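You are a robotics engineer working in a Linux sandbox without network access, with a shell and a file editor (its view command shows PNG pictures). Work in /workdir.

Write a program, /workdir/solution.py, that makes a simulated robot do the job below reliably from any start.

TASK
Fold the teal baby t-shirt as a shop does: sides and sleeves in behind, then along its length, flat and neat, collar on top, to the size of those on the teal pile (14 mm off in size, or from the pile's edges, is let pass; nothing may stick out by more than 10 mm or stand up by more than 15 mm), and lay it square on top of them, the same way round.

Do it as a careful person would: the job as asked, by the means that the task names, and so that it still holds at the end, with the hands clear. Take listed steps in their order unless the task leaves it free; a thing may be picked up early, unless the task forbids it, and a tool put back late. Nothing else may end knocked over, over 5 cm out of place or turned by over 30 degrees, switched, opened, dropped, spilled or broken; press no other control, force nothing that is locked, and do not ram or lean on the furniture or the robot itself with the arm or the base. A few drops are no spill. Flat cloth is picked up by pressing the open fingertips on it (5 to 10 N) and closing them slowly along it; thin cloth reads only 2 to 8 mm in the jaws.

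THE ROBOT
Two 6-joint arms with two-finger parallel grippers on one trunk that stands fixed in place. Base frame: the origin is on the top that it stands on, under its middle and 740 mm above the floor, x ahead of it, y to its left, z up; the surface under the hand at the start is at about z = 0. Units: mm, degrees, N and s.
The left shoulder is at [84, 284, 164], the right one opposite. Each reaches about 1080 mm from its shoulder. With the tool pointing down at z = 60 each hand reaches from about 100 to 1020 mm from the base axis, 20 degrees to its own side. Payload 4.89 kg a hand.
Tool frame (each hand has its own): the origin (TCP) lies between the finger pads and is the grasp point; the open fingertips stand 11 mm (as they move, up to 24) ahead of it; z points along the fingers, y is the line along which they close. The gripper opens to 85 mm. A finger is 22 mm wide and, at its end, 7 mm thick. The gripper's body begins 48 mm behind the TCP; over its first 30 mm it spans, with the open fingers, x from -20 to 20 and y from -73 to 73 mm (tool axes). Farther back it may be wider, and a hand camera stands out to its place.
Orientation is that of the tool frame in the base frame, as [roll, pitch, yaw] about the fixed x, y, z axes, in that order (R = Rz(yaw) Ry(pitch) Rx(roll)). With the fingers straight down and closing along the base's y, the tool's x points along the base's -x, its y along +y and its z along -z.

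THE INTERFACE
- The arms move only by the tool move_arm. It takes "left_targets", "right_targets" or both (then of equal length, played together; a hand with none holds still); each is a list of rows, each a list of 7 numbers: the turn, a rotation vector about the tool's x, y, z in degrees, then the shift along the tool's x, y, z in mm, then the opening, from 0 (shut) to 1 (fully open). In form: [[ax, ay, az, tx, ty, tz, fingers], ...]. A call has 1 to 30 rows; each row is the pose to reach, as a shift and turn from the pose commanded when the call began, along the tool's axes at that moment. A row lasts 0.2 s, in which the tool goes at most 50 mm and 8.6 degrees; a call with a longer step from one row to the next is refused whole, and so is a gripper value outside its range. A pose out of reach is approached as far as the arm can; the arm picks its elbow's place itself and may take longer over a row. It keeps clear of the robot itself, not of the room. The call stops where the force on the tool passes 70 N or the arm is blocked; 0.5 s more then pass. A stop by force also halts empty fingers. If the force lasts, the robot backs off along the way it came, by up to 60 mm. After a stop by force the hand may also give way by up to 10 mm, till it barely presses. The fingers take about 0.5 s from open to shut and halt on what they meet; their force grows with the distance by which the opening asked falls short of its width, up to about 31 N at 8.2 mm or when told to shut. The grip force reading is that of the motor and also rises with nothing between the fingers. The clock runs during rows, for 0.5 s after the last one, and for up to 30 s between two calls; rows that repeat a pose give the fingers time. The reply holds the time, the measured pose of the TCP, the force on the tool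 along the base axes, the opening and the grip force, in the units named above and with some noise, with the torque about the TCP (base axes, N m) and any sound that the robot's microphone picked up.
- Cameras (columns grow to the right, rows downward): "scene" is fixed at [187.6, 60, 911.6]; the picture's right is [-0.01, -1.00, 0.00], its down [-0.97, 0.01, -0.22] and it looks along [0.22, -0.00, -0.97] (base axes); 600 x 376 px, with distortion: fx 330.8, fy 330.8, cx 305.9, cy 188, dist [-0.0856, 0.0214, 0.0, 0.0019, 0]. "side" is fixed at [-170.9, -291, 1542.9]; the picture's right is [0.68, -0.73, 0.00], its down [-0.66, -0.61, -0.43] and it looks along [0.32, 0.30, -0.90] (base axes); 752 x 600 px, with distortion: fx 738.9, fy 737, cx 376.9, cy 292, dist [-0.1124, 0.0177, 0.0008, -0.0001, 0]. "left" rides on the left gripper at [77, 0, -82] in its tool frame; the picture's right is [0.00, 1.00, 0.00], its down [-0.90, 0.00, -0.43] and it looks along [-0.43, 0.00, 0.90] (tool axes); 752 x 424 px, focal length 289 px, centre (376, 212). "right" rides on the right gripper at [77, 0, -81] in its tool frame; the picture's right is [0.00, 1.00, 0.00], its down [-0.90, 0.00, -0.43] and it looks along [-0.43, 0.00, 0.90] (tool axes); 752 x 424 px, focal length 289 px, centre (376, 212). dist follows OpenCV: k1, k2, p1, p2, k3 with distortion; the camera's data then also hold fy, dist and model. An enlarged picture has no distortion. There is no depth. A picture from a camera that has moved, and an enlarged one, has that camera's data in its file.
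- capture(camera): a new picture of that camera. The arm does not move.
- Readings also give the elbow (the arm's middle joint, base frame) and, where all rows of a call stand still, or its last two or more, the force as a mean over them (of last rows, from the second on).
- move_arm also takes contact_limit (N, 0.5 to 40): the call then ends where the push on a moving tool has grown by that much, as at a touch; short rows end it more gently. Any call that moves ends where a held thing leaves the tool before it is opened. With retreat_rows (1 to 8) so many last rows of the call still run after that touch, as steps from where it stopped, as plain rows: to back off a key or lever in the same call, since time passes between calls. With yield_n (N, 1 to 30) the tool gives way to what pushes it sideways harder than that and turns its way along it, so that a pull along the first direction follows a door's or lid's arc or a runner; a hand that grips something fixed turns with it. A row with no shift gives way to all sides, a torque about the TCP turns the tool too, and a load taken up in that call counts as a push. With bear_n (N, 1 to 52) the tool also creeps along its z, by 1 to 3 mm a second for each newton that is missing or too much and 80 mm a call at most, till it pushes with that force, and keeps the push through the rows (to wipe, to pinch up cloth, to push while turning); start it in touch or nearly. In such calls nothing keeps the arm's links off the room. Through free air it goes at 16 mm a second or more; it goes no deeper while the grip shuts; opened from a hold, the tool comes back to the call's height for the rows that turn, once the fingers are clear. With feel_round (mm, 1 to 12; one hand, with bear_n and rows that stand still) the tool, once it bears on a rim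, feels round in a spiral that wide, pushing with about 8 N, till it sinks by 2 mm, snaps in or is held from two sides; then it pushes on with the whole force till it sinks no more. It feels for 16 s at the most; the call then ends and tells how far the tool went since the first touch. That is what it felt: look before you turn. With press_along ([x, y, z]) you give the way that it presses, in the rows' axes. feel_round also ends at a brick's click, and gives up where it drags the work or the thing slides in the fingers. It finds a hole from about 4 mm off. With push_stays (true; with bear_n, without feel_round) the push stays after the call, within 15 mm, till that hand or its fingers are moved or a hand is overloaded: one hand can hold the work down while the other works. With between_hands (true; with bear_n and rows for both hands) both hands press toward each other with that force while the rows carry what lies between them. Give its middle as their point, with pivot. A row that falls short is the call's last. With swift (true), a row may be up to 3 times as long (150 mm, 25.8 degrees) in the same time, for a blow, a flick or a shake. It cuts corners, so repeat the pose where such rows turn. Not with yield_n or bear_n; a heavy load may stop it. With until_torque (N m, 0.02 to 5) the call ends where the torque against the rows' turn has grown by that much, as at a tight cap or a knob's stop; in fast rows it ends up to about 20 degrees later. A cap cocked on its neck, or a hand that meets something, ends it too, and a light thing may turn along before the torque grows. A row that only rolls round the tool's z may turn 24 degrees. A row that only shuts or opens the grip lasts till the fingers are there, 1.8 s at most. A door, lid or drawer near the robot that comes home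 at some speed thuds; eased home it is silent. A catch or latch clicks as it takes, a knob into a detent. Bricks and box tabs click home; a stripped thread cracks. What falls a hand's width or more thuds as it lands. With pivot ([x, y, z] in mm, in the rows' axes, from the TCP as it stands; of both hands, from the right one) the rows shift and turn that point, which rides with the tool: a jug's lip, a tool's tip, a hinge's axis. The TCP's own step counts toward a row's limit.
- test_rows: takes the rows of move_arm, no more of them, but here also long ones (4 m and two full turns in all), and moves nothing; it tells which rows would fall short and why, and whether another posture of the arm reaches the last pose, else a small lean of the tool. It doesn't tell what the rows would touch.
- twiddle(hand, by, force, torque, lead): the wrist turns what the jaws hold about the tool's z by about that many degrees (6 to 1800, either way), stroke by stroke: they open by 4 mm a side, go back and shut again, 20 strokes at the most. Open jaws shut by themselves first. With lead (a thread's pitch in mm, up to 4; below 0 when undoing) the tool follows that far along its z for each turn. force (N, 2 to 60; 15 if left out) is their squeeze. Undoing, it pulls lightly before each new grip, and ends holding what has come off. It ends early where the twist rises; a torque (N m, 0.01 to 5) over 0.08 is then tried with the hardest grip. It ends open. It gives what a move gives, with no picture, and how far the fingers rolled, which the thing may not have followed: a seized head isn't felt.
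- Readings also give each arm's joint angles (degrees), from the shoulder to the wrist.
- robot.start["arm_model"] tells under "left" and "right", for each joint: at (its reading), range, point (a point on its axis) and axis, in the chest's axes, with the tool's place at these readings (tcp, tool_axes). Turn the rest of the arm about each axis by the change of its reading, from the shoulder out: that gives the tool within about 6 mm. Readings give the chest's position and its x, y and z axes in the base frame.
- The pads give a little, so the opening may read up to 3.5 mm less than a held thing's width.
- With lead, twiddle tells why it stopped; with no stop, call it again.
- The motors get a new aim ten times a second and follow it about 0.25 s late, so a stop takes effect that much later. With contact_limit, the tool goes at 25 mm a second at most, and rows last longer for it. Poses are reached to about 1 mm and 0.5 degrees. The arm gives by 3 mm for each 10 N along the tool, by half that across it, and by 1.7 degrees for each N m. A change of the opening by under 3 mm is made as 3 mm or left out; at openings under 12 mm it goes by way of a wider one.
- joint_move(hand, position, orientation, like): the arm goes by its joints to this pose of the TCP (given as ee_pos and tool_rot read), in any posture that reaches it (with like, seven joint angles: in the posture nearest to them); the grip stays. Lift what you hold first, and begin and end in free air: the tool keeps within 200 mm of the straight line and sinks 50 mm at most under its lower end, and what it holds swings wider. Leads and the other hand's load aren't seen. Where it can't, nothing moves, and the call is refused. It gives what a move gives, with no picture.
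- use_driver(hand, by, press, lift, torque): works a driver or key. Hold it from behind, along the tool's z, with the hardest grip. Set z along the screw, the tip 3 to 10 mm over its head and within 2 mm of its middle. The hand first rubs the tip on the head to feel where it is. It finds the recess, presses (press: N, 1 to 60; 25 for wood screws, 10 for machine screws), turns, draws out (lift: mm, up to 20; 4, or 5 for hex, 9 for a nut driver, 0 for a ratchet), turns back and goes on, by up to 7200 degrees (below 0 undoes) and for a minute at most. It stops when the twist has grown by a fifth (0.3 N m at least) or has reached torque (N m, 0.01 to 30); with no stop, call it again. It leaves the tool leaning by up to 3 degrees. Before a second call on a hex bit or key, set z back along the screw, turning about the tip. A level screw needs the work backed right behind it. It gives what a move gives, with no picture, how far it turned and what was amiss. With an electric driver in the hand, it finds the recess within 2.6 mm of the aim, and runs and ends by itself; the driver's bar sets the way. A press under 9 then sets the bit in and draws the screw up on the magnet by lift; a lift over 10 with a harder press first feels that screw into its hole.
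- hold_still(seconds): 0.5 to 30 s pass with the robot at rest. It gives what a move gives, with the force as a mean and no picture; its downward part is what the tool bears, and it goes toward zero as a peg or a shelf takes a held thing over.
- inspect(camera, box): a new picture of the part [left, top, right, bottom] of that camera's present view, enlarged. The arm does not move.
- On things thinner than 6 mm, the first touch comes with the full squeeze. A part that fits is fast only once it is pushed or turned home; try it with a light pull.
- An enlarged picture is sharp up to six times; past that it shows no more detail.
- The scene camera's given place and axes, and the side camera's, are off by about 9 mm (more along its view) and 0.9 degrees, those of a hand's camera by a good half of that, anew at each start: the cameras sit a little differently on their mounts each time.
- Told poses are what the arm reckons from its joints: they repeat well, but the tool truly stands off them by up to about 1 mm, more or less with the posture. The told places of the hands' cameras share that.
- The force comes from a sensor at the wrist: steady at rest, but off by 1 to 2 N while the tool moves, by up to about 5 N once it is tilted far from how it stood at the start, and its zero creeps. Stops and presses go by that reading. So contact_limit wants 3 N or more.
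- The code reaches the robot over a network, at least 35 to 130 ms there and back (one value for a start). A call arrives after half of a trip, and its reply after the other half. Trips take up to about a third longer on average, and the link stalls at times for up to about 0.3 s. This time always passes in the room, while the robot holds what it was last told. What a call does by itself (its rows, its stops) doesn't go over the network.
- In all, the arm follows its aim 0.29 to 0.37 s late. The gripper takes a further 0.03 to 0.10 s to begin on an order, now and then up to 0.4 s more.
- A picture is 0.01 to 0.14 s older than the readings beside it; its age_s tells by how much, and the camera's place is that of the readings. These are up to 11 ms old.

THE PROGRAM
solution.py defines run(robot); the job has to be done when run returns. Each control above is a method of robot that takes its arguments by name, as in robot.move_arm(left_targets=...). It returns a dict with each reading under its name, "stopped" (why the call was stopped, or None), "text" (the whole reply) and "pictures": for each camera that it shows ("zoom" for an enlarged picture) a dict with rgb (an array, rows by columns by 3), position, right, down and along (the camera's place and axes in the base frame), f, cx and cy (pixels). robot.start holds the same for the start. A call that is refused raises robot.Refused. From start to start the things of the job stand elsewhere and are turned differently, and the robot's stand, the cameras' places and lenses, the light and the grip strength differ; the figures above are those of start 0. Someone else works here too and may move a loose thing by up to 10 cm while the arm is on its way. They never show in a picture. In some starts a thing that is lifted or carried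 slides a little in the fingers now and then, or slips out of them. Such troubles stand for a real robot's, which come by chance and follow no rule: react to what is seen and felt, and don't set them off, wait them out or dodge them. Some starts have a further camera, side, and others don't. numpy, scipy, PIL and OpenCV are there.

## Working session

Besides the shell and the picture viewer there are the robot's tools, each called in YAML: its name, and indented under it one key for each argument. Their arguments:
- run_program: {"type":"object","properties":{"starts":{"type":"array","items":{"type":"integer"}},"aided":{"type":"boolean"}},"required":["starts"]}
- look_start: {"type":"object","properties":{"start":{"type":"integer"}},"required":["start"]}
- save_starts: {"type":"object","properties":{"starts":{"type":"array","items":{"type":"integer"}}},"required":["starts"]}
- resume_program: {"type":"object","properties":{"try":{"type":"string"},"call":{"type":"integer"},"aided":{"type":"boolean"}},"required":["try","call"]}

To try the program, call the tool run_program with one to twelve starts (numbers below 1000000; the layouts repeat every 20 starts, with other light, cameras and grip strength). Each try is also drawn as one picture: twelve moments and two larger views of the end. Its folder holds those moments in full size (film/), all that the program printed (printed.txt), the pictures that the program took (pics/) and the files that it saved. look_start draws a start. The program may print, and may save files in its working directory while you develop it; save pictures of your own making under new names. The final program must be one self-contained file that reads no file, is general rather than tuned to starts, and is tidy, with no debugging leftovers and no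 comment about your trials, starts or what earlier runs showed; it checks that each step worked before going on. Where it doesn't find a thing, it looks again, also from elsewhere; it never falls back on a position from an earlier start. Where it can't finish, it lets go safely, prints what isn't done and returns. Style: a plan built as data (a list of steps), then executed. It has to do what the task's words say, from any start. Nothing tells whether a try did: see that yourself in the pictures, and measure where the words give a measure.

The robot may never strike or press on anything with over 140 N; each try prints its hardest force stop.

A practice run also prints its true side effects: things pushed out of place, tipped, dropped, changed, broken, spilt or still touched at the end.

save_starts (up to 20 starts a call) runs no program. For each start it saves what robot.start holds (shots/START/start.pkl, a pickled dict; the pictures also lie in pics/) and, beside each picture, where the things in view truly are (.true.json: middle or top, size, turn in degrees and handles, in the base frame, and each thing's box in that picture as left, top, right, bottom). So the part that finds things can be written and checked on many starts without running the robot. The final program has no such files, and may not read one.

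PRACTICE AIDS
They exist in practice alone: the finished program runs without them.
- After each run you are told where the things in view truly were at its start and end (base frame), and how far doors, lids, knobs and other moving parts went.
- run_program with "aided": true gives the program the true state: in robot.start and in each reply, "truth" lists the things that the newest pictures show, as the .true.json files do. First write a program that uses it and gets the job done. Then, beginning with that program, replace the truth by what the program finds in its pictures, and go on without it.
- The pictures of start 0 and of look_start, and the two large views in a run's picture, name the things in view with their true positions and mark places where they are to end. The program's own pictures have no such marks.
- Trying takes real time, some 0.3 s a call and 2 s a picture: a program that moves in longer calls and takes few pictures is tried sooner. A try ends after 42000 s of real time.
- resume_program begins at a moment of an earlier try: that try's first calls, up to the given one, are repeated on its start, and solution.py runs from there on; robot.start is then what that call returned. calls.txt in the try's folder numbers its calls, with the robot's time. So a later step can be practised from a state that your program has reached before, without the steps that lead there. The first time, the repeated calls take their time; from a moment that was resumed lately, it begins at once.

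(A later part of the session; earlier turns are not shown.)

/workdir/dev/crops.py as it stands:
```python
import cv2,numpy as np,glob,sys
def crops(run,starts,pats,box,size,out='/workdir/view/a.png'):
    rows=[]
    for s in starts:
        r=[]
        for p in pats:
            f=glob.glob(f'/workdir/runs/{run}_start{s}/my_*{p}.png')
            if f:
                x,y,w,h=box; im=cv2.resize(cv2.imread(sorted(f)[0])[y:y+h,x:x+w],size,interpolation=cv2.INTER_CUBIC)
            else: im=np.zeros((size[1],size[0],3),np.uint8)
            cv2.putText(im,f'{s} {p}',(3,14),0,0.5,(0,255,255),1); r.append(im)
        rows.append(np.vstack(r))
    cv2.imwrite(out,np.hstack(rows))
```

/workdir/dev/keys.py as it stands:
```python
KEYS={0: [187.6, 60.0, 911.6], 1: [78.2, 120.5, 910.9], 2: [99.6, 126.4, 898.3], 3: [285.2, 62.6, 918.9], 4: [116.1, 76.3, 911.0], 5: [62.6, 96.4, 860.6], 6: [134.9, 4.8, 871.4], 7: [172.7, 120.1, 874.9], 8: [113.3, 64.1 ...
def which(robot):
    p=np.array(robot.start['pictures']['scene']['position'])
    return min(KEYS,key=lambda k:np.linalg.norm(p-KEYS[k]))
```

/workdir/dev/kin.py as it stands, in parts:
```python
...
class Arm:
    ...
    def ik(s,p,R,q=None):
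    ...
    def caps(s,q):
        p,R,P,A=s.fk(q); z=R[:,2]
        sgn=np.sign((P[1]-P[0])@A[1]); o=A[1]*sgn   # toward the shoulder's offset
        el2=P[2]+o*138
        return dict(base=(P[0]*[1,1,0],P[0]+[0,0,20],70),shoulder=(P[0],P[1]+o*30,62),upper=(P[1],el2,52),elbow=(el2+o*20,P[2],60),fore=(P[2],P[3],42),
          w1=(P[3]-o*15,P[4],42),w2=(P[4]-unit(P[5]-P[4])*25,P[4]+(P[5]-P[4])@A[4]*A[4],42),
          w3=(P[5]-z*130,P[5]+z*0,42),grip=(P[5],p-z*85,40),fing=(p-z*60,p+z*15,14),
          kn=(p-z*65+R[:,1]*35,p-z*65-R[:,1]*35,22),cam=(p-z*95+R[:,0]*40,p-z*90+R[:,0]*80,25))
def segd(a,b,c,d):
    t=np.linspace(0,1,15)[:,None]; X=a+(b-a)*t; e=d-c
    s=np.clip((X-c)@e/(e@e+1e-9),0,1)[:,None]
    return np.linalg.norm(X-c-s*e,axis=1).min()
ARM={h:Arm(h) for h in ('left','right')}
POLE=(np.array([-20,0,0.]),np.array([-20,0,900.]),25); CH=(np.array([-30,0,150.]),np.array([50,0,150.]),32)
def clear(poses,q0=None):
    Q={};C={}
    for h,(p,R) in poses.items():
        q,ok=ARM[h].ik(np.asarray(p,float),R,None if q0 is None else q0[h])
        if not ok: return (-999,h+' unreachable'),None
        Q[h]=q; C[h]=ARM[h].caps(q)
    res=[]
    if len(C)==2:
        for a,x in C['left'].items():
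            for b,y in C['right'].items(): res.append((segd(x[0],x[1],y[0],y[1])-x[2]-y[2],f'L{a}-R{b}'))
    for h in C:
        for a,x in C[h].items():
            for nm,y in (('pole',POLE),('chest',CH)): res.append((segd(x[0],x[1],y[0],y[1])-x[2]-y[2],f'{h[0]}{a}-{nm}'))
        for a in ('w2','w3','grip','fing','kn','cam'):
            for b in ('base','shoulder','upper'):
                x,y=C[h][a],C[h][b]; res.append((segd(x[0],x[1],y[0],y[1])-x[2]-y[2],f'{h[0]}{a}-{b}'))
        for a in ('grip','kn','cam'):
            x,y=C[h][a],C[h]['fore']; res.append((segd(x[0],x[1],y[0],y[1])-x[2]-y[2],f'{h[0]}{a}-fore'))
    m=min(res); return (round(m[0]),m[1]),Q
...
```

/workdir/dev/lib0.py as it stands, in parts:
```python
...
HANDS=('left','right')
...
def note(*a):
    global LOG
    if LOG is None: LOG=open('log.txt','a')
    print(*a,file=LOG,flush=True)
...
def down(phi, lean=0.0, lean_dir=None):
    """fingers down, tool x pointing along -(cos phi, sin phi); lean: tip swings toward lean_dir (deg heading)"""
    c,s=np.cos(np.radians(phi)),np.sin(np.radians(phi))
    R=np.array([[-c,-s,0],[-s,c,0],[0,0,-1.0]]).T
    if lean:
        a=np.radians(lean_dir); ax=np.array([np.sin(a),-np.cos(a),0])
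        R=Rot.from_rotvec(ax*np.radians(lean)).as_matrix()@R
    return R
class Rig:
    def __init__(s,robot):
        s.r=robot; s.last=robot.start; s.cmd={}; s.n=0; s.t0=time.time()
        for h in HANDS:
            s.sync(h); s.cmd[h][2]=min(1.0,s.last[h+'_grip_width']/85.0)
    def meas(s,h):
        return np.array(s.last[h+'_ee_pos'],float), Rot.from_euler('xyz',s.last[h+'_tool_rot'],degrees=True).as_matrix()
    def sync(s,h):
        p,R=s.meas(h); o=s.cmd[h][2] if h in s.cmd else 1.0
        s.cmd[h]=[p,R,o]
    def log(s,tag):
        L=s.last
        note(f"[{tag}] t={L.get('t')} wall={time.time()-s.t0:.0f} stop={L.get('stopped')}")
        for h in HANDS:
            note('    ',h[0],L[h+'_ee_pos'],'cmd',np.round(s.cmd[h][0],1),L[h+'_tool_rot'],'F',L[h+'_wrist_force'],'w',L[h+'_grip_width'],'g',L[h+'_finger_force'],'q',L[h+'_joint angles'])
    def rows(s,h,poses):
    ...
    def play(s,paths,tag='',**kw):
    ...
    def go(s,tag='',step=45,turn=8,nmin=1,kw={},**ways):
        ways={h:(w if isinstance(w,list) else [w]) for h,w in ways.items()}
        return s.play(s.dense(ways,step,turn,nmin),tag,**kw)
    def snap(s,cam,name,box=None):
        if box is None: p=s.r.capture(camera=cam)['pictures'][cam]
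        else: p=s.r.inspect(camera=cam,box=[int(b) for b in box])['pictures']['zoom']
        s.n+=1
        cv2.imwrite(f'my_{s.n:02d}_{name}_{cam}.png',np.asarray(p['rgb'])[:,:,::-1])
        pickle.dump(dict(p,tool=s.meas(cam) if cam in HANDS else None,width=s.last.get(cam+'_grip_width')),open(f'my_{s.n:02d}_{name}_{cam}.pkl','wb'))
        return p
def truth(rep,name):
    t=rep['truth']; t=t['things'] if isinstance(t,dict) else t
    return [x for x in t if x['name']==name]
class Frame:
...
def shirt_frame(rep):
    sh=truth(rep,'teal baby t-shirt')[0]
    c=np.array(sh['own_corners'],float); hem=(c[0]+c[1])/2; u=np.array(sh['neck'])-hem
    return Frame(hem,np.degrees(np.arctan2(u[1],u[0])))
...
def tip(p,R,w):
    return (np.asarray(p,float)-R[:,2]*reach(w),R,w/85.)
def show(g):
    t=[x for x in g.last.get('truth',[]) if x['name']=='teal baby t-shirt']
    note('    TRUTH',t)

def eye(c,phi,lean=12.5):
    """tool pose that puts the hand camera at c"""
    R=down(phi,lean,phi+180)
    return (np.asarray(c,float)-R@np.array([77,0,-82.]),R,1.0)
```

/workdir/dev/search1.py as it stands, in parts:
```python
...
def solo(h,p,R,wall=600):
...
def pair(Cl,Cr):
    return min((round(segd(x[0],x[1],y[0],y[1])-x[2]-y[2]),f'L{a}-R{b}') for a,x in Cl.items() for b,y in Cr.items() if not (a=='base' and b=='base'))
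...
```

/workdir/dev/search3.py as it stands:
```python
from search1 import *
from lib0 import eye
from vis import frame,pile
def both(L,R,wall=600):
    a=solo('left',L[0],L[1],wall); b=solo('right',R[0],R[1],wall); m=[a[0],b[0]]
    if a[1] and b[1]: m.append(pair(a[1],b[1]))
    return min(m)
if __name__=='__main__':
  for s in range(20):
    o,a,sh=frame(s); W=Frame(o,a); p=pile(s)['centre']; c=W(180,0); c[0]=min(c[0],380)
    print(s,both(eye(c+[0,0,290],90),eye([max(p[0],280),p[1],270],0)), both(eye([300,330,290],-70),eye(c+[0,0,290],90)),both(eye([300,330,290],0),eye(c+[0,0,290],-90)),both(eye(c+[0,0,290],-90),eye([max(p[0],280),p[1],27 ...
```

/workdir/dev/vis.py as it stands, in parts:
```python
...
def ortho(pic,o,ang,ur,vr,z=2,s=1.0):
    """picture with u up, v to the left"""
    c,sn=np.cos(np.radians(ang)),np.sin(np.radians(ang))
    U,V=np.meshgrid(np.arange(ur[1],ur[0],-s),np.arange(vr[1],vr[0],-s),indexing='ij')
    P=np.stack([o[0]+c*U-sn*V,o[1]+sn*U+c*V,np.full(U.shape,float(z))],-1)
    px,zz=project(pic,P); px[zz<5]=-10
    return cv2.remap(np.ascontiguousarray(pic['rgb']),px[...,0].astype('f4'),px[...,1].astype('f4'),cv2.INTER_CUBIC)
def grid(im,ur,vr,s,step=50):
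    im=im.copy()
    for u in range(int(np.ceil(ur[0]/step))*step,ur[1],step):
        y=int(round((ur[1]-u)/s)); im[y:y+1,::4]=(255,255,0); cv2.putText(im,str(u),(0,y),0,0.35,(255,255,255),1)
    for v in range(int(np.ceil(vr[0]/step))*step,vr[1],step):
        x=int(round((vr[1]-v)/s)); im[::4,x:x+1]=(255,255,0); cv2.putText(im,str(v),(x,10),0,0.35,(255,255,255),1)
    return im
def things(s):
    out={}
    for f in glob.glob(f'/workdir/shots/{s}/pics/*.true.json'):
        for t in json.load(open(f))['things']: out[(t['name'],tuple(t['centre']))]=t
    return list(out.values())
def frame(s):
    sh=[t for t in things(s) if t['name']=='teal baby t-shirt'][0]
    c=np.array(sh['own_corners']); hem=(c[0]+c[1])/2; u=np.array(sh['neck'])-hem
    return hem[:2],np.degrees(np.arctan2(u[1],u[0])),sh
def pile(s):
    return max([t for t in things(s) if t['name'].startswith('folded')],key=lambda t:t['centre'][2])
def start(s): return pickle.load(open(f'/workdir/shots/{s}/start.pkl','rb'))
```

View /workdir/start0/pics/000_side.png

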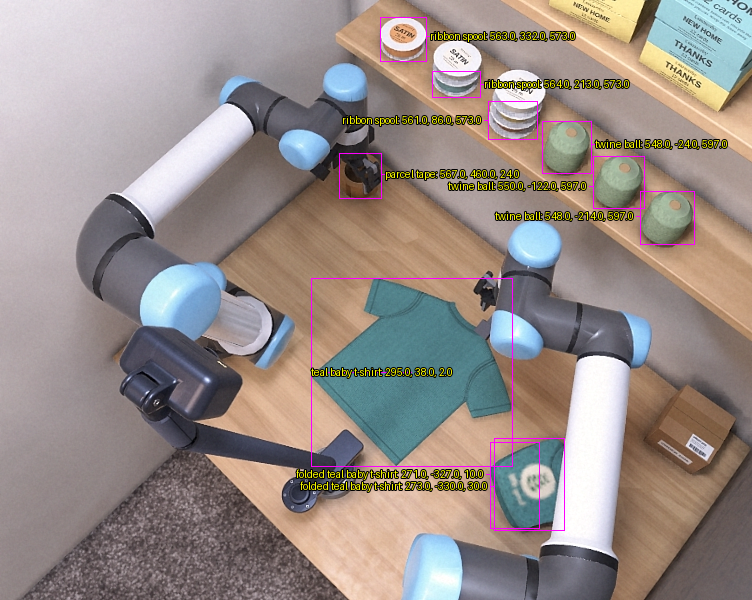

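```bash
cd /workdir; ls runs; ls runs/005_start95; cat dev/search1.py; cat dev/search2.py; cat shots/0/pics/*scene.true.json | head -c 3000
```

```text
002_start0
004_start15
004_start35
004_start55
005_start115
005_start135
005_start15
005_start155
005_start175
005_start195
005_start215
005_start235
005_start35
005_start55
005_start75
005_start95
calls.txt
film
film.png
my_01_Ldown_left.pkl
my_01_Ldown_left.png
my_02_Ldown_right.pkl
my_02_Ldown_right.png
my_03_x_scene.pkl
my_03_x_scene.png
my_04_Rdown_left.pkl
my_04_Rdown_left.png
my_05_Rdown_right.pkl
my_05_Rdown_right.png
my_06_end_left.pkl
my_06_end_left.png
my_07_end_right.pkl
my_07_end_right.png
pics
printed.txt
solution.py
from kin import *
from lib0 import Frame, tip
import itertools,sys
from functools import lru_cache
def solo(h,p,R,wall=600):
    q0=ARM[h].at.copy()
    # seed the wrist roll
    hd=np.degrees(np.arctan2(p[1]-ARM[h].pt[0][1],p[0]-60)); phi=np.degrees(np.arctan2(-R[1,0],-R[0,0]))
    q0[0]=(-hd-18) if h=='left' else hd-18
    q0[5]=((q0[0]+phi if h=='left' else q0[0]-phi)+180)%360-180
    c,Q=clear({h:(p,R)},{h:q0})
    if Q is None: return c,None
    C=ARM[h].caps(Q[h]); res=[c]
    for a,x in C.items():
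        for e in x[:2]:
            res.append((round(wall-e[0]-x[2]),h[0]+a+'-wall')); res.append((round(550-e[1]-x[2]),h[0]+a+'-lwall'))
            if a not in('fing','base'): res.append((round(e[2]-x[2])+15,h[0]+a+'-table'))
            res.append((round(np.hypot(max(0,wall-160-e[0]),max(0,535-e[2]))-x[2]),h[0]+a+'-shelf'))
    res.append((round(175-abs(Q[h][5]))*3,h[0]+'q7'))
    return min(res),C
def pair(Cl,Cr):
    return min((round(segd(x[0],x[1],y[0],y[1])-x[2]-y[2]),f'L{a}-R{b}') for a,x in Cl.items() for b,y in Cr.items() if not (a=='base' and b=='base'))
def best(seqs):
    """seqs: two lists of (point, phi, lean, leandir); try both hand assignments and flips"""
    out=[]
    for hands in (('left','right'),('right','left')):
        opts=[]
        for h,sq in zip(hands,seqs):
            o=[]
            for fl in (0,180):
                r=[solo(h,*tip(p,down(phi+fl,ln,ld),20)[:2]) for p,phi,ln,ld in sq]
                m=min(x[0] for x in r)
                if m[0]>0: o.append((fl,m,[x[1] for x in r]))
            opts.append(o)
        for a,b in itertools.product(*opts):
            m=min([a[1],b[1]]+[pair(*((x,y) if hands[0]=='left' else (y,x))) for x,y in zip(a[2],b[2])])
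            out.append((m,hands[0][0],a[0],b[0]))
    return max(out) if out else ((-99,''),)
if __name__=='__main__':
  for ang,cs in ((0,[(340,30),(360,60),(360,0)]),(30,[(330,60),(360,60),(330,100)]),(-30,[(330,60),(360,60),(330,100)]),(60,[(310,60),(330,100),(340,60)]),(90,[(300,100),(320,70)]),(-60,[(310,100),(330,60)]),(-90,[(300,100),(320,140)])):
    for c in cs:
        W=Frame(Frame(c,ang)(-178,0),ang); r=[]
        for sd in (1,-1):
            ld=ang+sd*90
            r.append(best([[(W(262,sd*200,0),ang+sd*28,0,ld),(W(262,sd*84,90),ang+sd*10,25,ld),(W(262,-sd*25,10),ang,50,ld)],[(W(12,sd*125,0),ang,0,ld),(W(12,sd*84,30),ang,25,ld),(W(12,sd*45,10),ang,50,ld)]]))
        print(ang,c,r,flush=True)
from search1 import *
def chk(W,far,fl,nfl,lean,wall):
    near='left' if far=='right' else 'right'; out=[]
    for sd in (1,-1):
        ld=W.ang+sd*90; ang=W.ang; r=[]
        for A,B in zip([(W(262,sd*200,0),ang+sd*28,0,ld),(W(262,sd*84,90),ang+sd*10,lean/2,ld),(W(262,-sd*25,10),ang,lean,ld),(W(262,-sd*50,60),ang,lean,ld)],[(W(12,sd*125,0),ang,0,ld),(W(12,sd*84,30),ang,lean/2,ld),(W(12,sd*45,10),ang,lean,ld),(W(12,sd*20,60),ang,lean,ld)]):
            a=solo(far,*tip(A[0],down(A[1]+fl,A[2],A[3]),20)[:2],wall); b=solo(near,*tip(B[0],down(B[1]+nfl,B[2],B[3]),20)[:2],wall)
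            m=[a[0],b[0]]
            if a[1] and b[1]: m.append(pair(*((a[1],b[1]) if far=='left' else (b[1],a[1]))))
            r.append(min(m))
        out.append(r)
    return out
for o,ang,wall in (((201,84.5),7.1,750),((170,70),0,600),((185,70),0,600),((170,40),0,600),((175,60),7,600),((175,80),-7,600)):
    print(o,ang)
    for far,fl,nfl in (('left',0,180),('left',180,180),('right',0,180),('right',180,180)):
        print('   ',far,fl,nfl,*[min(r) for r in chk(Frame(o,ang),far,fl,nfl,50,wall)])
{"time_s": 0.0, "things": [{"name": "teal baby t-shirt", "centre": [295.0, 38.0, 2.0], "corners": [[367.0, -177.0, 3.0], [397.0, 240.0, 3.0], [123.0, 185.0, 5.0], [103.0, -84.0, 2.0]], "top_z": 9.0, "own_corners": [[103.0, -84.0, 2.0], [123.0, 185.0, 5.0], [397.0, 240.0, 3.0], [367.0, -177.0, 3.0]], "lies_open": 1.0, "neck": [455.0, 26.0, 2.0], "box": [242, 155, 395, 287]}, {"name": "parcel tape", "centre": [567.0, 460.0, 24.0], "size": [104.0, 104.0, 48.0], "yaw": -86.0, "tilt": 0, "foot_top_z": [0.0, 48.0], "box": [154, 103, 188, 143]}, {"name": "ribbon spool", "centre": [563.0, 332.0, 573.0], "size": [80.0, 80.0, 26.0], "yaw": -80.0, "tilt": 0, "foot_top_z": [560.0, 586.0], "box": [88, -11, 126, -3]}, {"name": "twine ball", "centre": [550.0, -122.0, 597.0], "size": [64.0, 64.0, 74.0], "yaw": -95.0, "tilt": 0, "foot_top_z": [560.0, 634.0]}, {"name": "twine ball", "centre": [548.0, -24.0, 597.0], "size": [64.0, 64.0, 74.0], "yaw": -87.0, "tilt": 0, "foot_top_z": [560.0, 634.0], "box": [364, -16, 383, -13]}, {"name": "twine ball", "centre": [548.0, -214.0, 597.0], "size": [64.0, 64.0, 74.0], "yaw": -92.0, "tilt": 0, "foot_top_z": [560.0, 634.0]}, {"name": "ribbon spool", "centre": [564.0, 213.0, 573.0], "size": [80.0, 80.0, 26.0], "yaw": -100.0, "tilt": 0, "foot_top_z": [560.0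, 586.0], "box": [175, -14, 210, -8]}, {"name": "ribbon spool", "centre": [561.0, 86.0, 573.0], "size": [80.0, 80.0, 26.0], "yaw": -83.0, "tilt": 0, "foot_top_z": [560.0, 586.0], "box": [268, -16, 309, -9]}, {"name": "folded teal baby t-shirt", "centre": [273.0, -330.0, 30.0], "size": [163.0, 178.0, 20.0], "yaw": -117.0, "tilt": 0, "foot_top_z": [20.0, 40.0], "box": [420, 186, 486, 260]}, {"name": "folded teal baby t-shirt", "centre": [271.0, -327.0, 10.0], "size": [163.0, 178.0, 20.0], "yaw": -120.0, "tilt": 0, "foot_top_z": [-2.0, 22.0], "box": [414, 190, 460, 261]}]}
```

```bash
cd /workdir/dev; cat > search4.py <<'E'
from search1 import *
from vis import frame,pile,things
from search3 import both
def wall(s):
    t=[x for x in things(s) if x['name']=='parcel tape']
    return t[0]['centre'][0]+83 if t else 650
if __name__=='__main__':
  W=Frame((175,70),0)
  for h in ('left','right'):
    for fl in (0,180):
        print(h,fl,'pick',[solo(h,*tip(W(268,-70,3),down(fl,ln,90),20)[:2],600)[0] for ln in (0,20,45,60)])
  for s in range(20):
    p=pile(s); P=Frame(p['centre'],p['yaw']+90); r=[]
    for h,fl in (('left',0),('left',180),('right',0),('right',180)):
        r.append(min(solo(h,*tip(P(0,v,z),down(P.ang+fl,ln,P.ang-90),20)[:2],wall(s))[0] for v,z,ln in ((-80,210,0),(-30,160,35),(55,55,70),(110,70,70))))
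    print(s,np.round(P.o[:2]),P.ang,wall(s),*r)
E
python3 search4.py
```

```text
left 0 pick [(60, 'lbase-lwall'), (60, 'lbase-lwall'), (34, 'lkn-table'), (10, 'lkn-table')]
left 180 pick [(52, 'lcam-wall'), (52, 'lcam-wall'), (34, 'lkn-table'), (10, 'lkn-table')]
right 0 pick [(84, 'rkn-table'), (67, 'rkn-table'), (34, 'rkn-table'), (10, 'rkn-table')]
right 180 pick [(52, 'rcam-wall'), (52, 'rcam-wall'), (34, 'rkn-table'), (10, 'rkn-table')]
0 [ 273. -330.] -27.0 650.0 (-19, 'lelbow-pole') (-19, 'lelbow-pole') (5, 'relbow-pole') (-999, 'right unreachable')
1 [ 297. -384.] 19.0 650.0 (-999, 'left unreachable') (-999, 'left unreachable') (39, 'rgrip-fore') (-999, 'right unreachable')
2 [ 374. -366.] 11.0 650.0 (-999, 'left unreachable') (-999, 'left unreachable') (38, 'rgrip-fore') (-999, 'right unreachable')
3 [ 366. -380.] -28.0 750.0 (-999, 'left unreachable') (-999, 'left unreachable') (45, 'rkn-table') (-999, 'right unreachable')
4 [ 287. -335.] -1.0 600.0 (1, 'lelbow-pole') (1, 'lelbow-pole') (45, 'rkn-table') (-999, 'right unreachable')
5 [ 252. -332.] 9.0 650.0 (-13, 'lelbow-pole') (-13, 'lelbow-pole') (30, 'relbow-pole') (-999, 'right unreachable')
6 [ 265. -357.] 3.0 650.0 (-999, 'left unreachable') (-999, 'left unreachable') (-2, 'relbow-pole') (-999, 'right unreachable')
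7 [ 314. -338.] 9.0 750.0 (-999, 'left unreachable') (-999, 'left unreachable') (45, 'rkn-table') (-999, 'right unreachable')
8 [ 274. -328.] 9.0 650.0 (-2, 'lelbow-pole') (-2, 'lelbow-pole') (45, 'rkn-table') (-999, 'right unreachable')
9 [ 413. -284.] 26.0 650.0 (-999, 'left unreachable') (-999, 'left unreachable') (9, 'rw3-shelf') (-999, 'right unreachable')
10 [ 301. -342.] -23.0 650.0 (-9, 'lelbow-pole') (-9, 'lelbow-pole') (29, 'relbow-pole') (-999, 'right unreachable')
11 [ 189. -210.] -11.0 650.0 (31, 'lw2-table') (31, 'lw2-table') (45, 'rkn-table') (15, 'rq7')
12 [ 290. -345.] -5.0 750.0 (-999, 'left unreachable') (-999, 'left unreachable') (31, 'relbow-pole') (32, 'relbow-pole')
13 [ 241. -269.] -11.0 700.0 (17, 'lelbow-pole') (17, 'lelbow-pole') (45, 'rkn-table') (-999, 'right unreachable')
14 [ 363. -311.] -37.0 700.0 (12, 'lelbow-pole') (-999, 'left unreachable') (45, 'rkn-table') (33, 'rq7')
15 [ 303. -371.] -23.0 750.0 (-999, 'left unreachable') (-999, 'left unreachable') (-7, 'relbow-pole') (-6, 'relbow-pole')
16 [ 288. -249.] 23.0 700.0 (15, 'lw2-table') (15, 'lw2-table') (38, 'rw2-chest') (-999, 'right unreachable')
17 [ 320. -308.] 29.0 650.0 (14, 'lw2-table') (14, 'lw2-table') (16, 'rw3-chest') (-999, 'right unreachable')
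18 [ 333. -271.] -16.0 650.0 (20, 'lelbow-pole') (20, 'lelbow-pole') (45, 'rkn-table') (-999, 'right unreachable')
19 [ 334. -258.] -1.0 650.0 (25, 'lw2-table') (25, 'lw2-table') (45, 'rkn-table') (15, 'rq7')
```

```bash
cd /workdir/dev; cat > e4.py <<'E'
STD=Frame((175,78),0)
def slide(g,W,T):
    def pose(h,f,z):
        F=Frame(W(170,0)*(1-f)+T(170,0)*f,W.ang*(1-f)+T.ang*f)
        return tip(F(0,85 if h=='left' else -85,z),down(F.ang+(-90 if h=='left' else 90)),70)
    n=int(np.ceil(max(np.linalg.norm(W(170,0)-T(170,0))/14,abs(W.ang-T.ang)/5,2)))
    g.go('above',**{h:[pose(h,0,110),pose(h,0,5)] for h in HANDS})
    g.play({h:[pose(h,f,5) for f in [0,0]+list(np.linspace(0,1,n+1))[1:]] for h in HANDS},'slide',bear_n=3)
    for h in HANDS: g.sync(h)
    g.go('up',**{h:[pose(h,1,110)] for h in HANDS})
def pinch(g,G,w0,gap=1,z=5,bear=7):
    """G: hand -> (edge point, outward normal, R)"""
    at=lambda h,w,zz:(tip(G[h][0]+G[h][1]*(gap-w0+w/2)+[0,0,zz],G[h][2],w0)[0],G[h][2],w/85)
    g.go('above',**{h:[at(h,w0,60),at(h,w0,z)] for h in G})
    for h in G: g.snap(h,'pre')
    ws=[w0]*2+list(np.linspace(w0,0,6))[1:]
    g.play({h:[at(h,w,z) for w in ws] for h in G},'pinch',bear_n=bear)
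    for h in G: g.sync(h)
def side_fold(g,W,sd,V,name,base):
    F=V.get('F',85.0); w0=16; far,near='left','right'
    yaw={far:28.4,near:0.0}; flip={far:0,near:180}
    nrm=np.array([-0.880,-0.476])
    corner={far:np.array([264,219.5])+nrm*6,near:np.array([9,135.0])}
    out={h:np.array([-np.sin(np.radians(yaw[h])),np.cos(np.radians(yaw[h]))]) for h in yaw}
    P=lambda q,z:W(q[0],sd*q[1],z)
    Rf=lambda h,y,ln:down(W.ang+flip[h]+sd*y,ln,W.ang+sd*90)
    pinch(g,{h:(P(corner[h],0),P(out[h],0)-W.o,Rf(h,yaw[h],0)) for h in yaw},w0)
    paths={h:[] for h in yaw}; N=10; end={}
    for h in yaw:
        q=corner[h]-out[h]*(w0-1); r=q[1]-F
        lean=50 if (h==far or sd>0) else 30
        zend=9+(base if h==far else 0)
        for k in range(1,N+1):
            f=k/N; a=np.pi*f
            paths[h].append(tip(P((q[0],F+r*np.cos(a)),0.8*r*np.sin(a)+3+(zend-3)*f),Rf(h,yaw[h]*(1-2*f),lean*f),0))
        end[h]=(q[0],F-r,zend,lean,-yaw[h])
    g.play(paths,'arc')
    for h in yaw: g.snap(h,name+'down')
    ways={}
    for h in yaw:
        u,v,z,lean,y=end[h]
        ways[h]=[tip(P((u,v-4),z+4),Rf(h,y,lean),20),tip(P((u,v-14),z+10),Rf(h,y,lean),34),tip(P((u,v-30),z+25),Rf(h,y,lean*0.8),34),tip(P((u,v-30),z+70),Rf(h,y,lean*0.4),34)]
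    g.go('release',**ways)
def hem_fold(g,W,V):
    w0=V['hw']; lean=V['hlean']; land=V.get('land',346)-(w0-1)
    vs={'left':58,'right':-58} if V['two'] else {'left':0}
    Rf=lambda h,ln:down(W.ang+(-90 if h=='left' else 90),ln,W.ang+180)
    pinch(g,{h:(W(0,vs[h]),-W.u,Rf(h,0)) for h in vs},w0,z=7)
    r=(land-(w0-1))/2; c=land-r; N=14; zend=V.get('hz',20)
    paths={h:[tip(W(c-r*np.cos(np.pi*k/N),vs[h],0.8*r*np.sin(np.pi*k/N)+3+(zend-3)*k/N),Rf(h,lean*k/N),0) for k in range(1,N+1)] for h in vs}
    g.play(paths,'arc')
    for h in vs: g.snap(h,'Hdown')
    g.go('release',**{h:[tip(W(land+du,vs[h],zend+dz),Rf(h,lean*f),w) for du,dz,f,w in ((4,4,1,20),(12,10,0.9,30),(20,28,0.6,30),(10,70,0,30))] for h in vs})
def page_turn(g,K,P,V):
    """K: package frame (origin at its middle), P: pile frame"""
    h='right'; half=V['half']; d=V['d']
    def jaw(w,ln,inner,low=0.5):
        a=np.radians(ln)
        return tip(K(0,-half+inner-w/2*np.cos(a),low+(w/2+7)*np.sin(a)),down(K.ang,ln,K.ang+90),w)
    if V['g']=='wedge':
        w,ln=34,V['ln']; c=np.cos(np.radians(ln))*w
        hold=tip(K(0,45,14),down(K.ang-90,25,K.ang-90),60)
        g.go('above',right=[jaw(w,ln,c-12,60),jaw(w,ln,c-12,0.5)],left=[(hold[0]+[0,0,70],hold[1],hold[2]),hold])
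        g.go('wedge',step=10,right=[jaw(w,ln,c+d,0)])
        g.snap(h,'Qin')
        g.go('shut',right=[jaw(ww,ln,np.cos(np.radians(ln))*ww+d,0.5) for ww in (26,18,10,4,0,0)])
        g.go('off',left=[(hold[0]+[0,0,90],hold[1],hold[2])])
        g.go('watch',left=WATCH)
    else:
        w0=d+4
        lean=lambda w:min(V['ln'],np.degrees(np.arcsin(min(1,V['t']/(w+7)))))
        ln=lean(w0); g.go('above',right=[jaw(w0,ln,d,70),jaw(w0,ln,d,22)],left=[WATCH,WATCH])
        g.go('down',step=8,right=[jaw(w0,ln,d,0.5)])
        g.snap(h,'Qin')
        g.go('shut',right=[jaw(w,lean(w),d) for w in list(np.linspace(w0,0,10))[1:]+[0]])
        ln=lean(0)
    g.snap(h,'Qshut'); g.snap('left','Qshut')
    free=2*half-d
    g.go('lift',step=30,right=[tip(K(0,half-free*np.cos(a)-15*np.sin(a),8+free*np.sin(a)),down(K.ang,ln*(1-a/(np.pi/2)),K.ang+90),0) for a in np.radians([15,30,50,70,90])]+[tip(K(0,half-25,free+75),down(K.ang),0)])
    g.snap(h,'Qhang'); g.snap('left','Qhang')
    L=V.get('lay',60); e=81-d
    way=[(-110,free+75,0),(-110,free+30,0),(-60,free+15,L/3),(0,110,L*0.7),(e-20,75,L),(e,54,L)]
    g.go('carry',right=[tip(P(0,v,z),down(P.ang,ln,P.ang-90),0) for v,z,ln in way[:1]])
    g.go('lay',step=25,right=[tip(P(0,v,z),down(P.ang,ln,P.ang-90),0) for v,z,ln in way[1:]])
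    g.snap(h,'Qlaid'); g.snap('scene','Qlaid')
    g.go('release',step=15,right=[tip(P(0,e+dv,54+dz),down(P.ang,L,P.ang-90),w) for dv,dz,w in ((2,3,20),(8,5,30),(25,8,34),(45,14,34))])
    g.go('up',right=[tip(P(0,e+45,150),down(P.ang,L/2,P.ang-90),60)])
WATCH=(np.array([330,330,230.]),down(-90,25,-90),1.0)
def now(g,kind):
    g.snap('scene',kind); show(g)
    sh=truth(g.last,'teal baby t-shirt')
    if not sh:
        g.snap('left',kind); show(g); sh=truth(g.last,'teal baby t-shirt')
    sh=sh[0]; c=np.array(sh['own_corners'],float); nk=np.array(sh['neck'],float)
    if kind in('flat','strip'): W=shirt_frame(g.last)
    elif kind=='half':
        d=c[3]-c[0]; ang=np.degrees(np.arctan2(d[1],d[0])+np.arctan2(84.5,264)); W=Frame(Frame(c[0],ang)(0,135),ang)
    else: W=nk
    return W
VAR={}
for i,k in enumerate((0,1,2,3,4,5,6,7,9,11,16,19)):
    VAR[k]=dict([dict(two=1,hw=16,hlean=0),dict(two=0,hw=18,hlean=0),dict(two=1,hw=12,hlean=0),dict(two=1,hw=16,hlean=25 if k in(3,7) else 8)][i%4],
      **[dict(g='scoop',d=26,t=10,ln=15),dict(g='scoop',d=30,t=13,ln=45),dict(g='wedge',d=24,ln=52)][i%3],half=80,lay=55)
def look(g,W,name,c=180):
    p=W(c,0); p[0]=min(p[0],380)
    g.go('look',left=eye(p+[0,0,290],-90),right=eye([max(PILE.o[0],280),PILE.o[1],270],90))
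    g.snap('left',name); g.snap('right',name)
def run(robot):
    global PILE
    g=Rig(robot); k=which(robot); W=shirt_frame(robot.start); V=VAR[k]; note(k,V,time.time())
    PILE=Frame(*PILES[k])
    look(g,W,'start')
    g.go('look',left=eye([300,330,290],0),right=eye([min(W(180,0)[0],380),W(180,0)[1],290],-90+180))
    g.snap('right','start2')
    slide(g,W,STD)
    look(g,STD,'flat'); W=now(g,'flat')
    g.go('up',left=(W(256,200,150),down(W.ang+28),0.3),right=(W(14,-60,150),down(W.ang+150),0.3))
    g.go('up',right=[(W(14,60,130),down(W.ang+180),0.3)])
    side_fold(g,W,1,V,'L',0)
    W=now(g,'half')
    side_fold(g,W,-1,V,'R',8)
    g.go('away',left=(W(250,200,170),down(W.ang,0,0),1),right=(W(60,-150,170),down(W.ang+135),1))
    look(g,W,'strip'); W=now(g,'strip')
    if not V['two']: g.go('left',left=(W(0,0,150),down(W.ang-90),0.3))
    hem_fold(g,W,V)
    look(g,W,'pack',240); nk=now(g,'pack')
    K=Frame(Frame(nk,W.ang)(-80,0),W.ang)
    page_turn(g,K,PILE,V)
    g.go('look',right=eye([max(PILE.o[0],280),PILE.o[1],270],0))
    g.snap('right','end'); g.snap('scene','end'); show(g)
    g.go('look',right=(PILE(0,190,110),down(PILE.ang+90,50,PILE.ang-90),1))
    g.snap('right','side')
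    g.go('look',right=(PILE(0,150,220),down(PILE.ang+90,0,PILE.ang-90),1))
    note(time.time())
E
python3 - <<'E'
from vis import *
open('piles.py','w').write('PILES='+repr({s:(pile(s)['centre'][:2],pile(s)['yaw']+90) for s in range(20)})+'\n')
E
cat > dry.py <<'E'
"""kinematic dry run: a fake robot that follows rows with IK and reports the least clearance of each call"""
import sys,numpy as np
from kin import *
from search1 import pair
from search4 import wall
from vis import start,frame,pile,things
def check(Q,wallx):
    C={h:ARM[h].caps(Q[h]) for h in Q}; res=[pair(C['left'],C['right'])]
    for h in C:
        for a,x in C[h].items():
            if a=='base': continue
            for nm,y in (('pole',POLE),('chest',CH)): res.append((round(segd(x[0],x[1],y[0],y[1])-x[2]-y[2]),f'{h[0]}{a}-{nm}'))
            for e in x[:2]:
                res.append((round(wallx-e[0]-x[2]),h[0]+a+'-wall')); res.append((round(550-e[1]-x[2]),h[0]+a+'-lwall'))
                if a!='fing': res.append((round(e[2]-x[2])+15,h[0]+a+'-table'))
                res.append((round(np.hypot(max(0,wallx-160-e[0]),max(0,535-e[2]))-x[2]),h[0]+a+'-shelf'))
        for a in ('w2','w3','grip','fing','kn','cam'):
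            for b in ('base','shoulder','upper')+(('fore',) if a in('grip','kn','cam') else ()):
                x,y=C[h][a],C[h][b]; res.append((round(segd(x[0],x[1],y[0],y[1])-x[2]-y[2]),f'{h[0]}{a}-{b}'))
    return min(res)
class Dry:
    class Refused(Exception): pass
    def __init__(s,k):
        s.k=k; s.start=dict(start(k)); s.wall=wall(k); s.out=[]; s.t=0
        s.pose={h:(np.array(s.start[h+'_ee_pos'],float),Rot.from_euler('xyz',s.start[h+'_tool_rot'],degrees=True).as_matrix()) for h in ARM}
        s.Q={h:np.array(s.start[h+'_joint angles'])[[0,1,3,4,5,6]] for h in ARM}; s.w={h:85. for h in ARM}
    def reply(s):
        r=dict(t=s.t,stopped=None,text='')
        for h in ARM:
            r.update({h+'_ee_pos':list(s.pose[h][0]),h+'_tool_rot':list(Rot.from_matrix(s.pose[h][1]).as_euler('xyz',degrees=True)),h+'_wrist_force':[0,0,0],h+'_grip_width':s.w[h],h+'_finger_force':0,h+'_joint angles':list(s.Q[h])})
        return r
    def move_arm(s,left_targets=None,right_targets=None,**kw):
        T={h:t for h,t in (('left',left_targets),('right',right_targets)) if t is not None}; p0=dict(s.pose); worst=(999,'')
        n=len(next(iter(T.values()))); assert n<=30
        for i in range(n):
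            for h in T:
                r=T[h][i]; p=p0[h][0]+p0[h][1]@np.array(r[3:6]); R=p0[h][1]@Rot.from_rotvec(r[:3],degrees=True).as_matrix()
                dv=Rot.from_matrix(s.pose[h][1].T@R).as_rotvec(degrees=True)
                if np.linalg.norm(p-s.pose[h][0])>50 or np.linalg.norm(dv)>(24 if np.hypot(*dv[:2])<0.01 and np.linalg.norm(p-s.pose[h][0])<0.01 else 8.6) or not 0<=r[6]<=1: worst=min(worst,(-1000,f'{h} row too long {np.linalg.norm(p-s.pose[h][0]):.0f} {np.linalg.norm(dv):.1f}'))
                q,ok=ARM[h].ik(p,R,s.Q[h]); s.pose[h]=(p,R); s.Q[h]=q; s.w[h]=r[6]*85
                if not ok: worst=min(worst,(-999,h+' unreachable'))
            if i%2==0 or i==n-1: worst=min(worst,check(s.Q,s.wall)+(f'{i+1}/{n}',))
        s.t+=0.2*n+0.5; s.out.append(worst); return s.reply()
E
cat > dry4.py <<'E'
import sys
from dry import *
src=''.join(open(f).read() for f in ('lib0.py','keys.py','piles.py',sys.argv[1]))
for k in map(int,sys.argv[2:]):
    E={}; exec(src,E); R=Dry(k); tags=[]
    o,a,_=frame(k)
    E['note']=lambda *a:None; E['Rig'].snap=lambda *a:None; E['Rig'].log=lambda s,tag:tags.append((tag,len(R.out)))
    E['shirt_frame']=lambda r:E['Frame'](o,a); E['now']=lambda g,kind:E['STD'](343,0) if kind=='pack' else E['STD']
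    E['run'](R); i=0; bad=[]
    for n,(t,j) in enumerate(tags):
        m=min(R.out[i:j]); i=j
        if m[0]<8: bad.append((n,t)+m)
    print(k,R.wall,round(R.t),bad,flush=True)
E
time python3 dry4.py e4.py 0 1 2 3 4 5 6 7 9 11 16 19
```

```text
0 650.0 76 [(18, 'above', 6, 'lelbow-lwall', '7/10'), (20, 'arc', 2, 'lelbow-lwall', '3/14'), (27, 'carry', -66, 'relbow-pole', '14/14'), (28, 'lay', -71, 'relbow-pole', '1/14')]
1 650.0 76 [(0, 'look', -1, 'rw3-shelf', '1/12'), (18, 'left', -11, 'lelbow-lwall', '5/5')]
2 650.0 79 [(0, 'look', -6, 'rw2-shelf', '1/12'), (18, 'above', -11, 'lelbow-lwall', '9/11'), (20, 'arc', -1, 'lelbow-lwall', '3/14')]
3 750.0 77 [(18, 'above', -9, 'lelbow-lwall', '9/11')]
4 600.0 77 [(0, 'look', 0, 'lelbow-lwall', '9/12'), (1, 'look', -11, 'Lw2-Rw3', '12/12'), (2, 'above', -18, 'Lw2-Rw3', '1/14'), (18, 'above', 6, 'lelbow-lwall', '7/10'), (20, 'arc', 2, 'lelbow-lwall', '3/14'), (26, 'lift', -8, 'rw3-shelf', '13/13'), (27, 'carry', -6, 'rw3-shelf', '1/14')]
5 650.0 78 [(18, 'left', -11, 'lelbow-lwall', '5/5'), (30, 'carry', -6, 'relbow-pole', '14/14'), (31, 'lay', -7, 'relbow-pole', '1/14')]
6 650.0 76 [(18, 'above', 5, 'lelbow-lwall', '7/10'), (20, 'arc', -1, 'lelbow-lwall', '3/14'), (27, 'carry', -18, 'relbow-pole', '14/14'), (28, 'lay', -19, 'relbow-pole', '1/14')]
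7 750.0 78 [(1, 'look', 5, 'Lw2-Rw3', '12/12'), (18, 'above', 6, 'lelbow-lwall', '7/10')]
9 650.0 78 [(0, 'look', -5, 'rw3-shelf', '1/12'), (18, 'above', 6, 'lelbow-lwall', '7/10'), (20, 'arc', 2, 'lelbow-lwall', '3/14'), (29, 'carry', -2, 'rw3-shelf', '12/12')]
11 650.0 74 [(0, 'look', -2, 'lw2-shelf', '1/12'), (18, 'left', -11, 'lelbow-lwall', '5/5'), (29, 'lay', -5, 'rfing-shoulder', '1/14')]
16 700.0 75 [(20, 'arc', -1, 'lelbow-lwall', '3/14')]
19 650.0 78 [(0, 'look', -4, 'lw3-shelf', '1/12'), (18, 'above', -9, 'lelbow-lwall', '7/9'), (20, 'arc', 6, 'lelbow-lwall', '3/14')]
real	1m14.960s
user	1m14.396s
sys	0m0.219s
```

```bash
cd /workdir/dev; python3 - <<'E'
from vis import *
ims=[]
for s in (0,1,2,4,6,9,13,19):
    st=start(s); P=st['pictures']; cam='side' if 'side' in P else 'scene'
    ur=(-300,800); vr=(-700,700)
    im=grid(ortho(P[cam],(0,0),0,ur,vr,0,3.0),ur,vr,3.0,100); cv2.putText(im,f'{s} {cam}',(350,350),0,0.6,(255,0,0),2); ims.append(im)
    print(s,[t['centre'] for t in things(s) if t['name'] in('parcel tape','parcel')])
cv2.imwrite('/workdir/view/a.png',np.vstack([np.hstack(ims[i:i+4]) for i in (0,4)])[:,:,::-1])
E
```

```text
0 [[567.0, 460.0, 24.0]]
1 [[567.0, 460.0, 24.0]]
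2 [[567.0, 460.0, 24.0]]
4 [[517.0, 510.0, 24.0]]
6 [[567.0, 460.0, 24.0]]
9 [[567.0, 460.0, 24.0]]
13 [[617.0, 460.0, 24.0]]
19 [[567.0, 460.0, 24.0], [562.0, -490.0, 50.0]]
```

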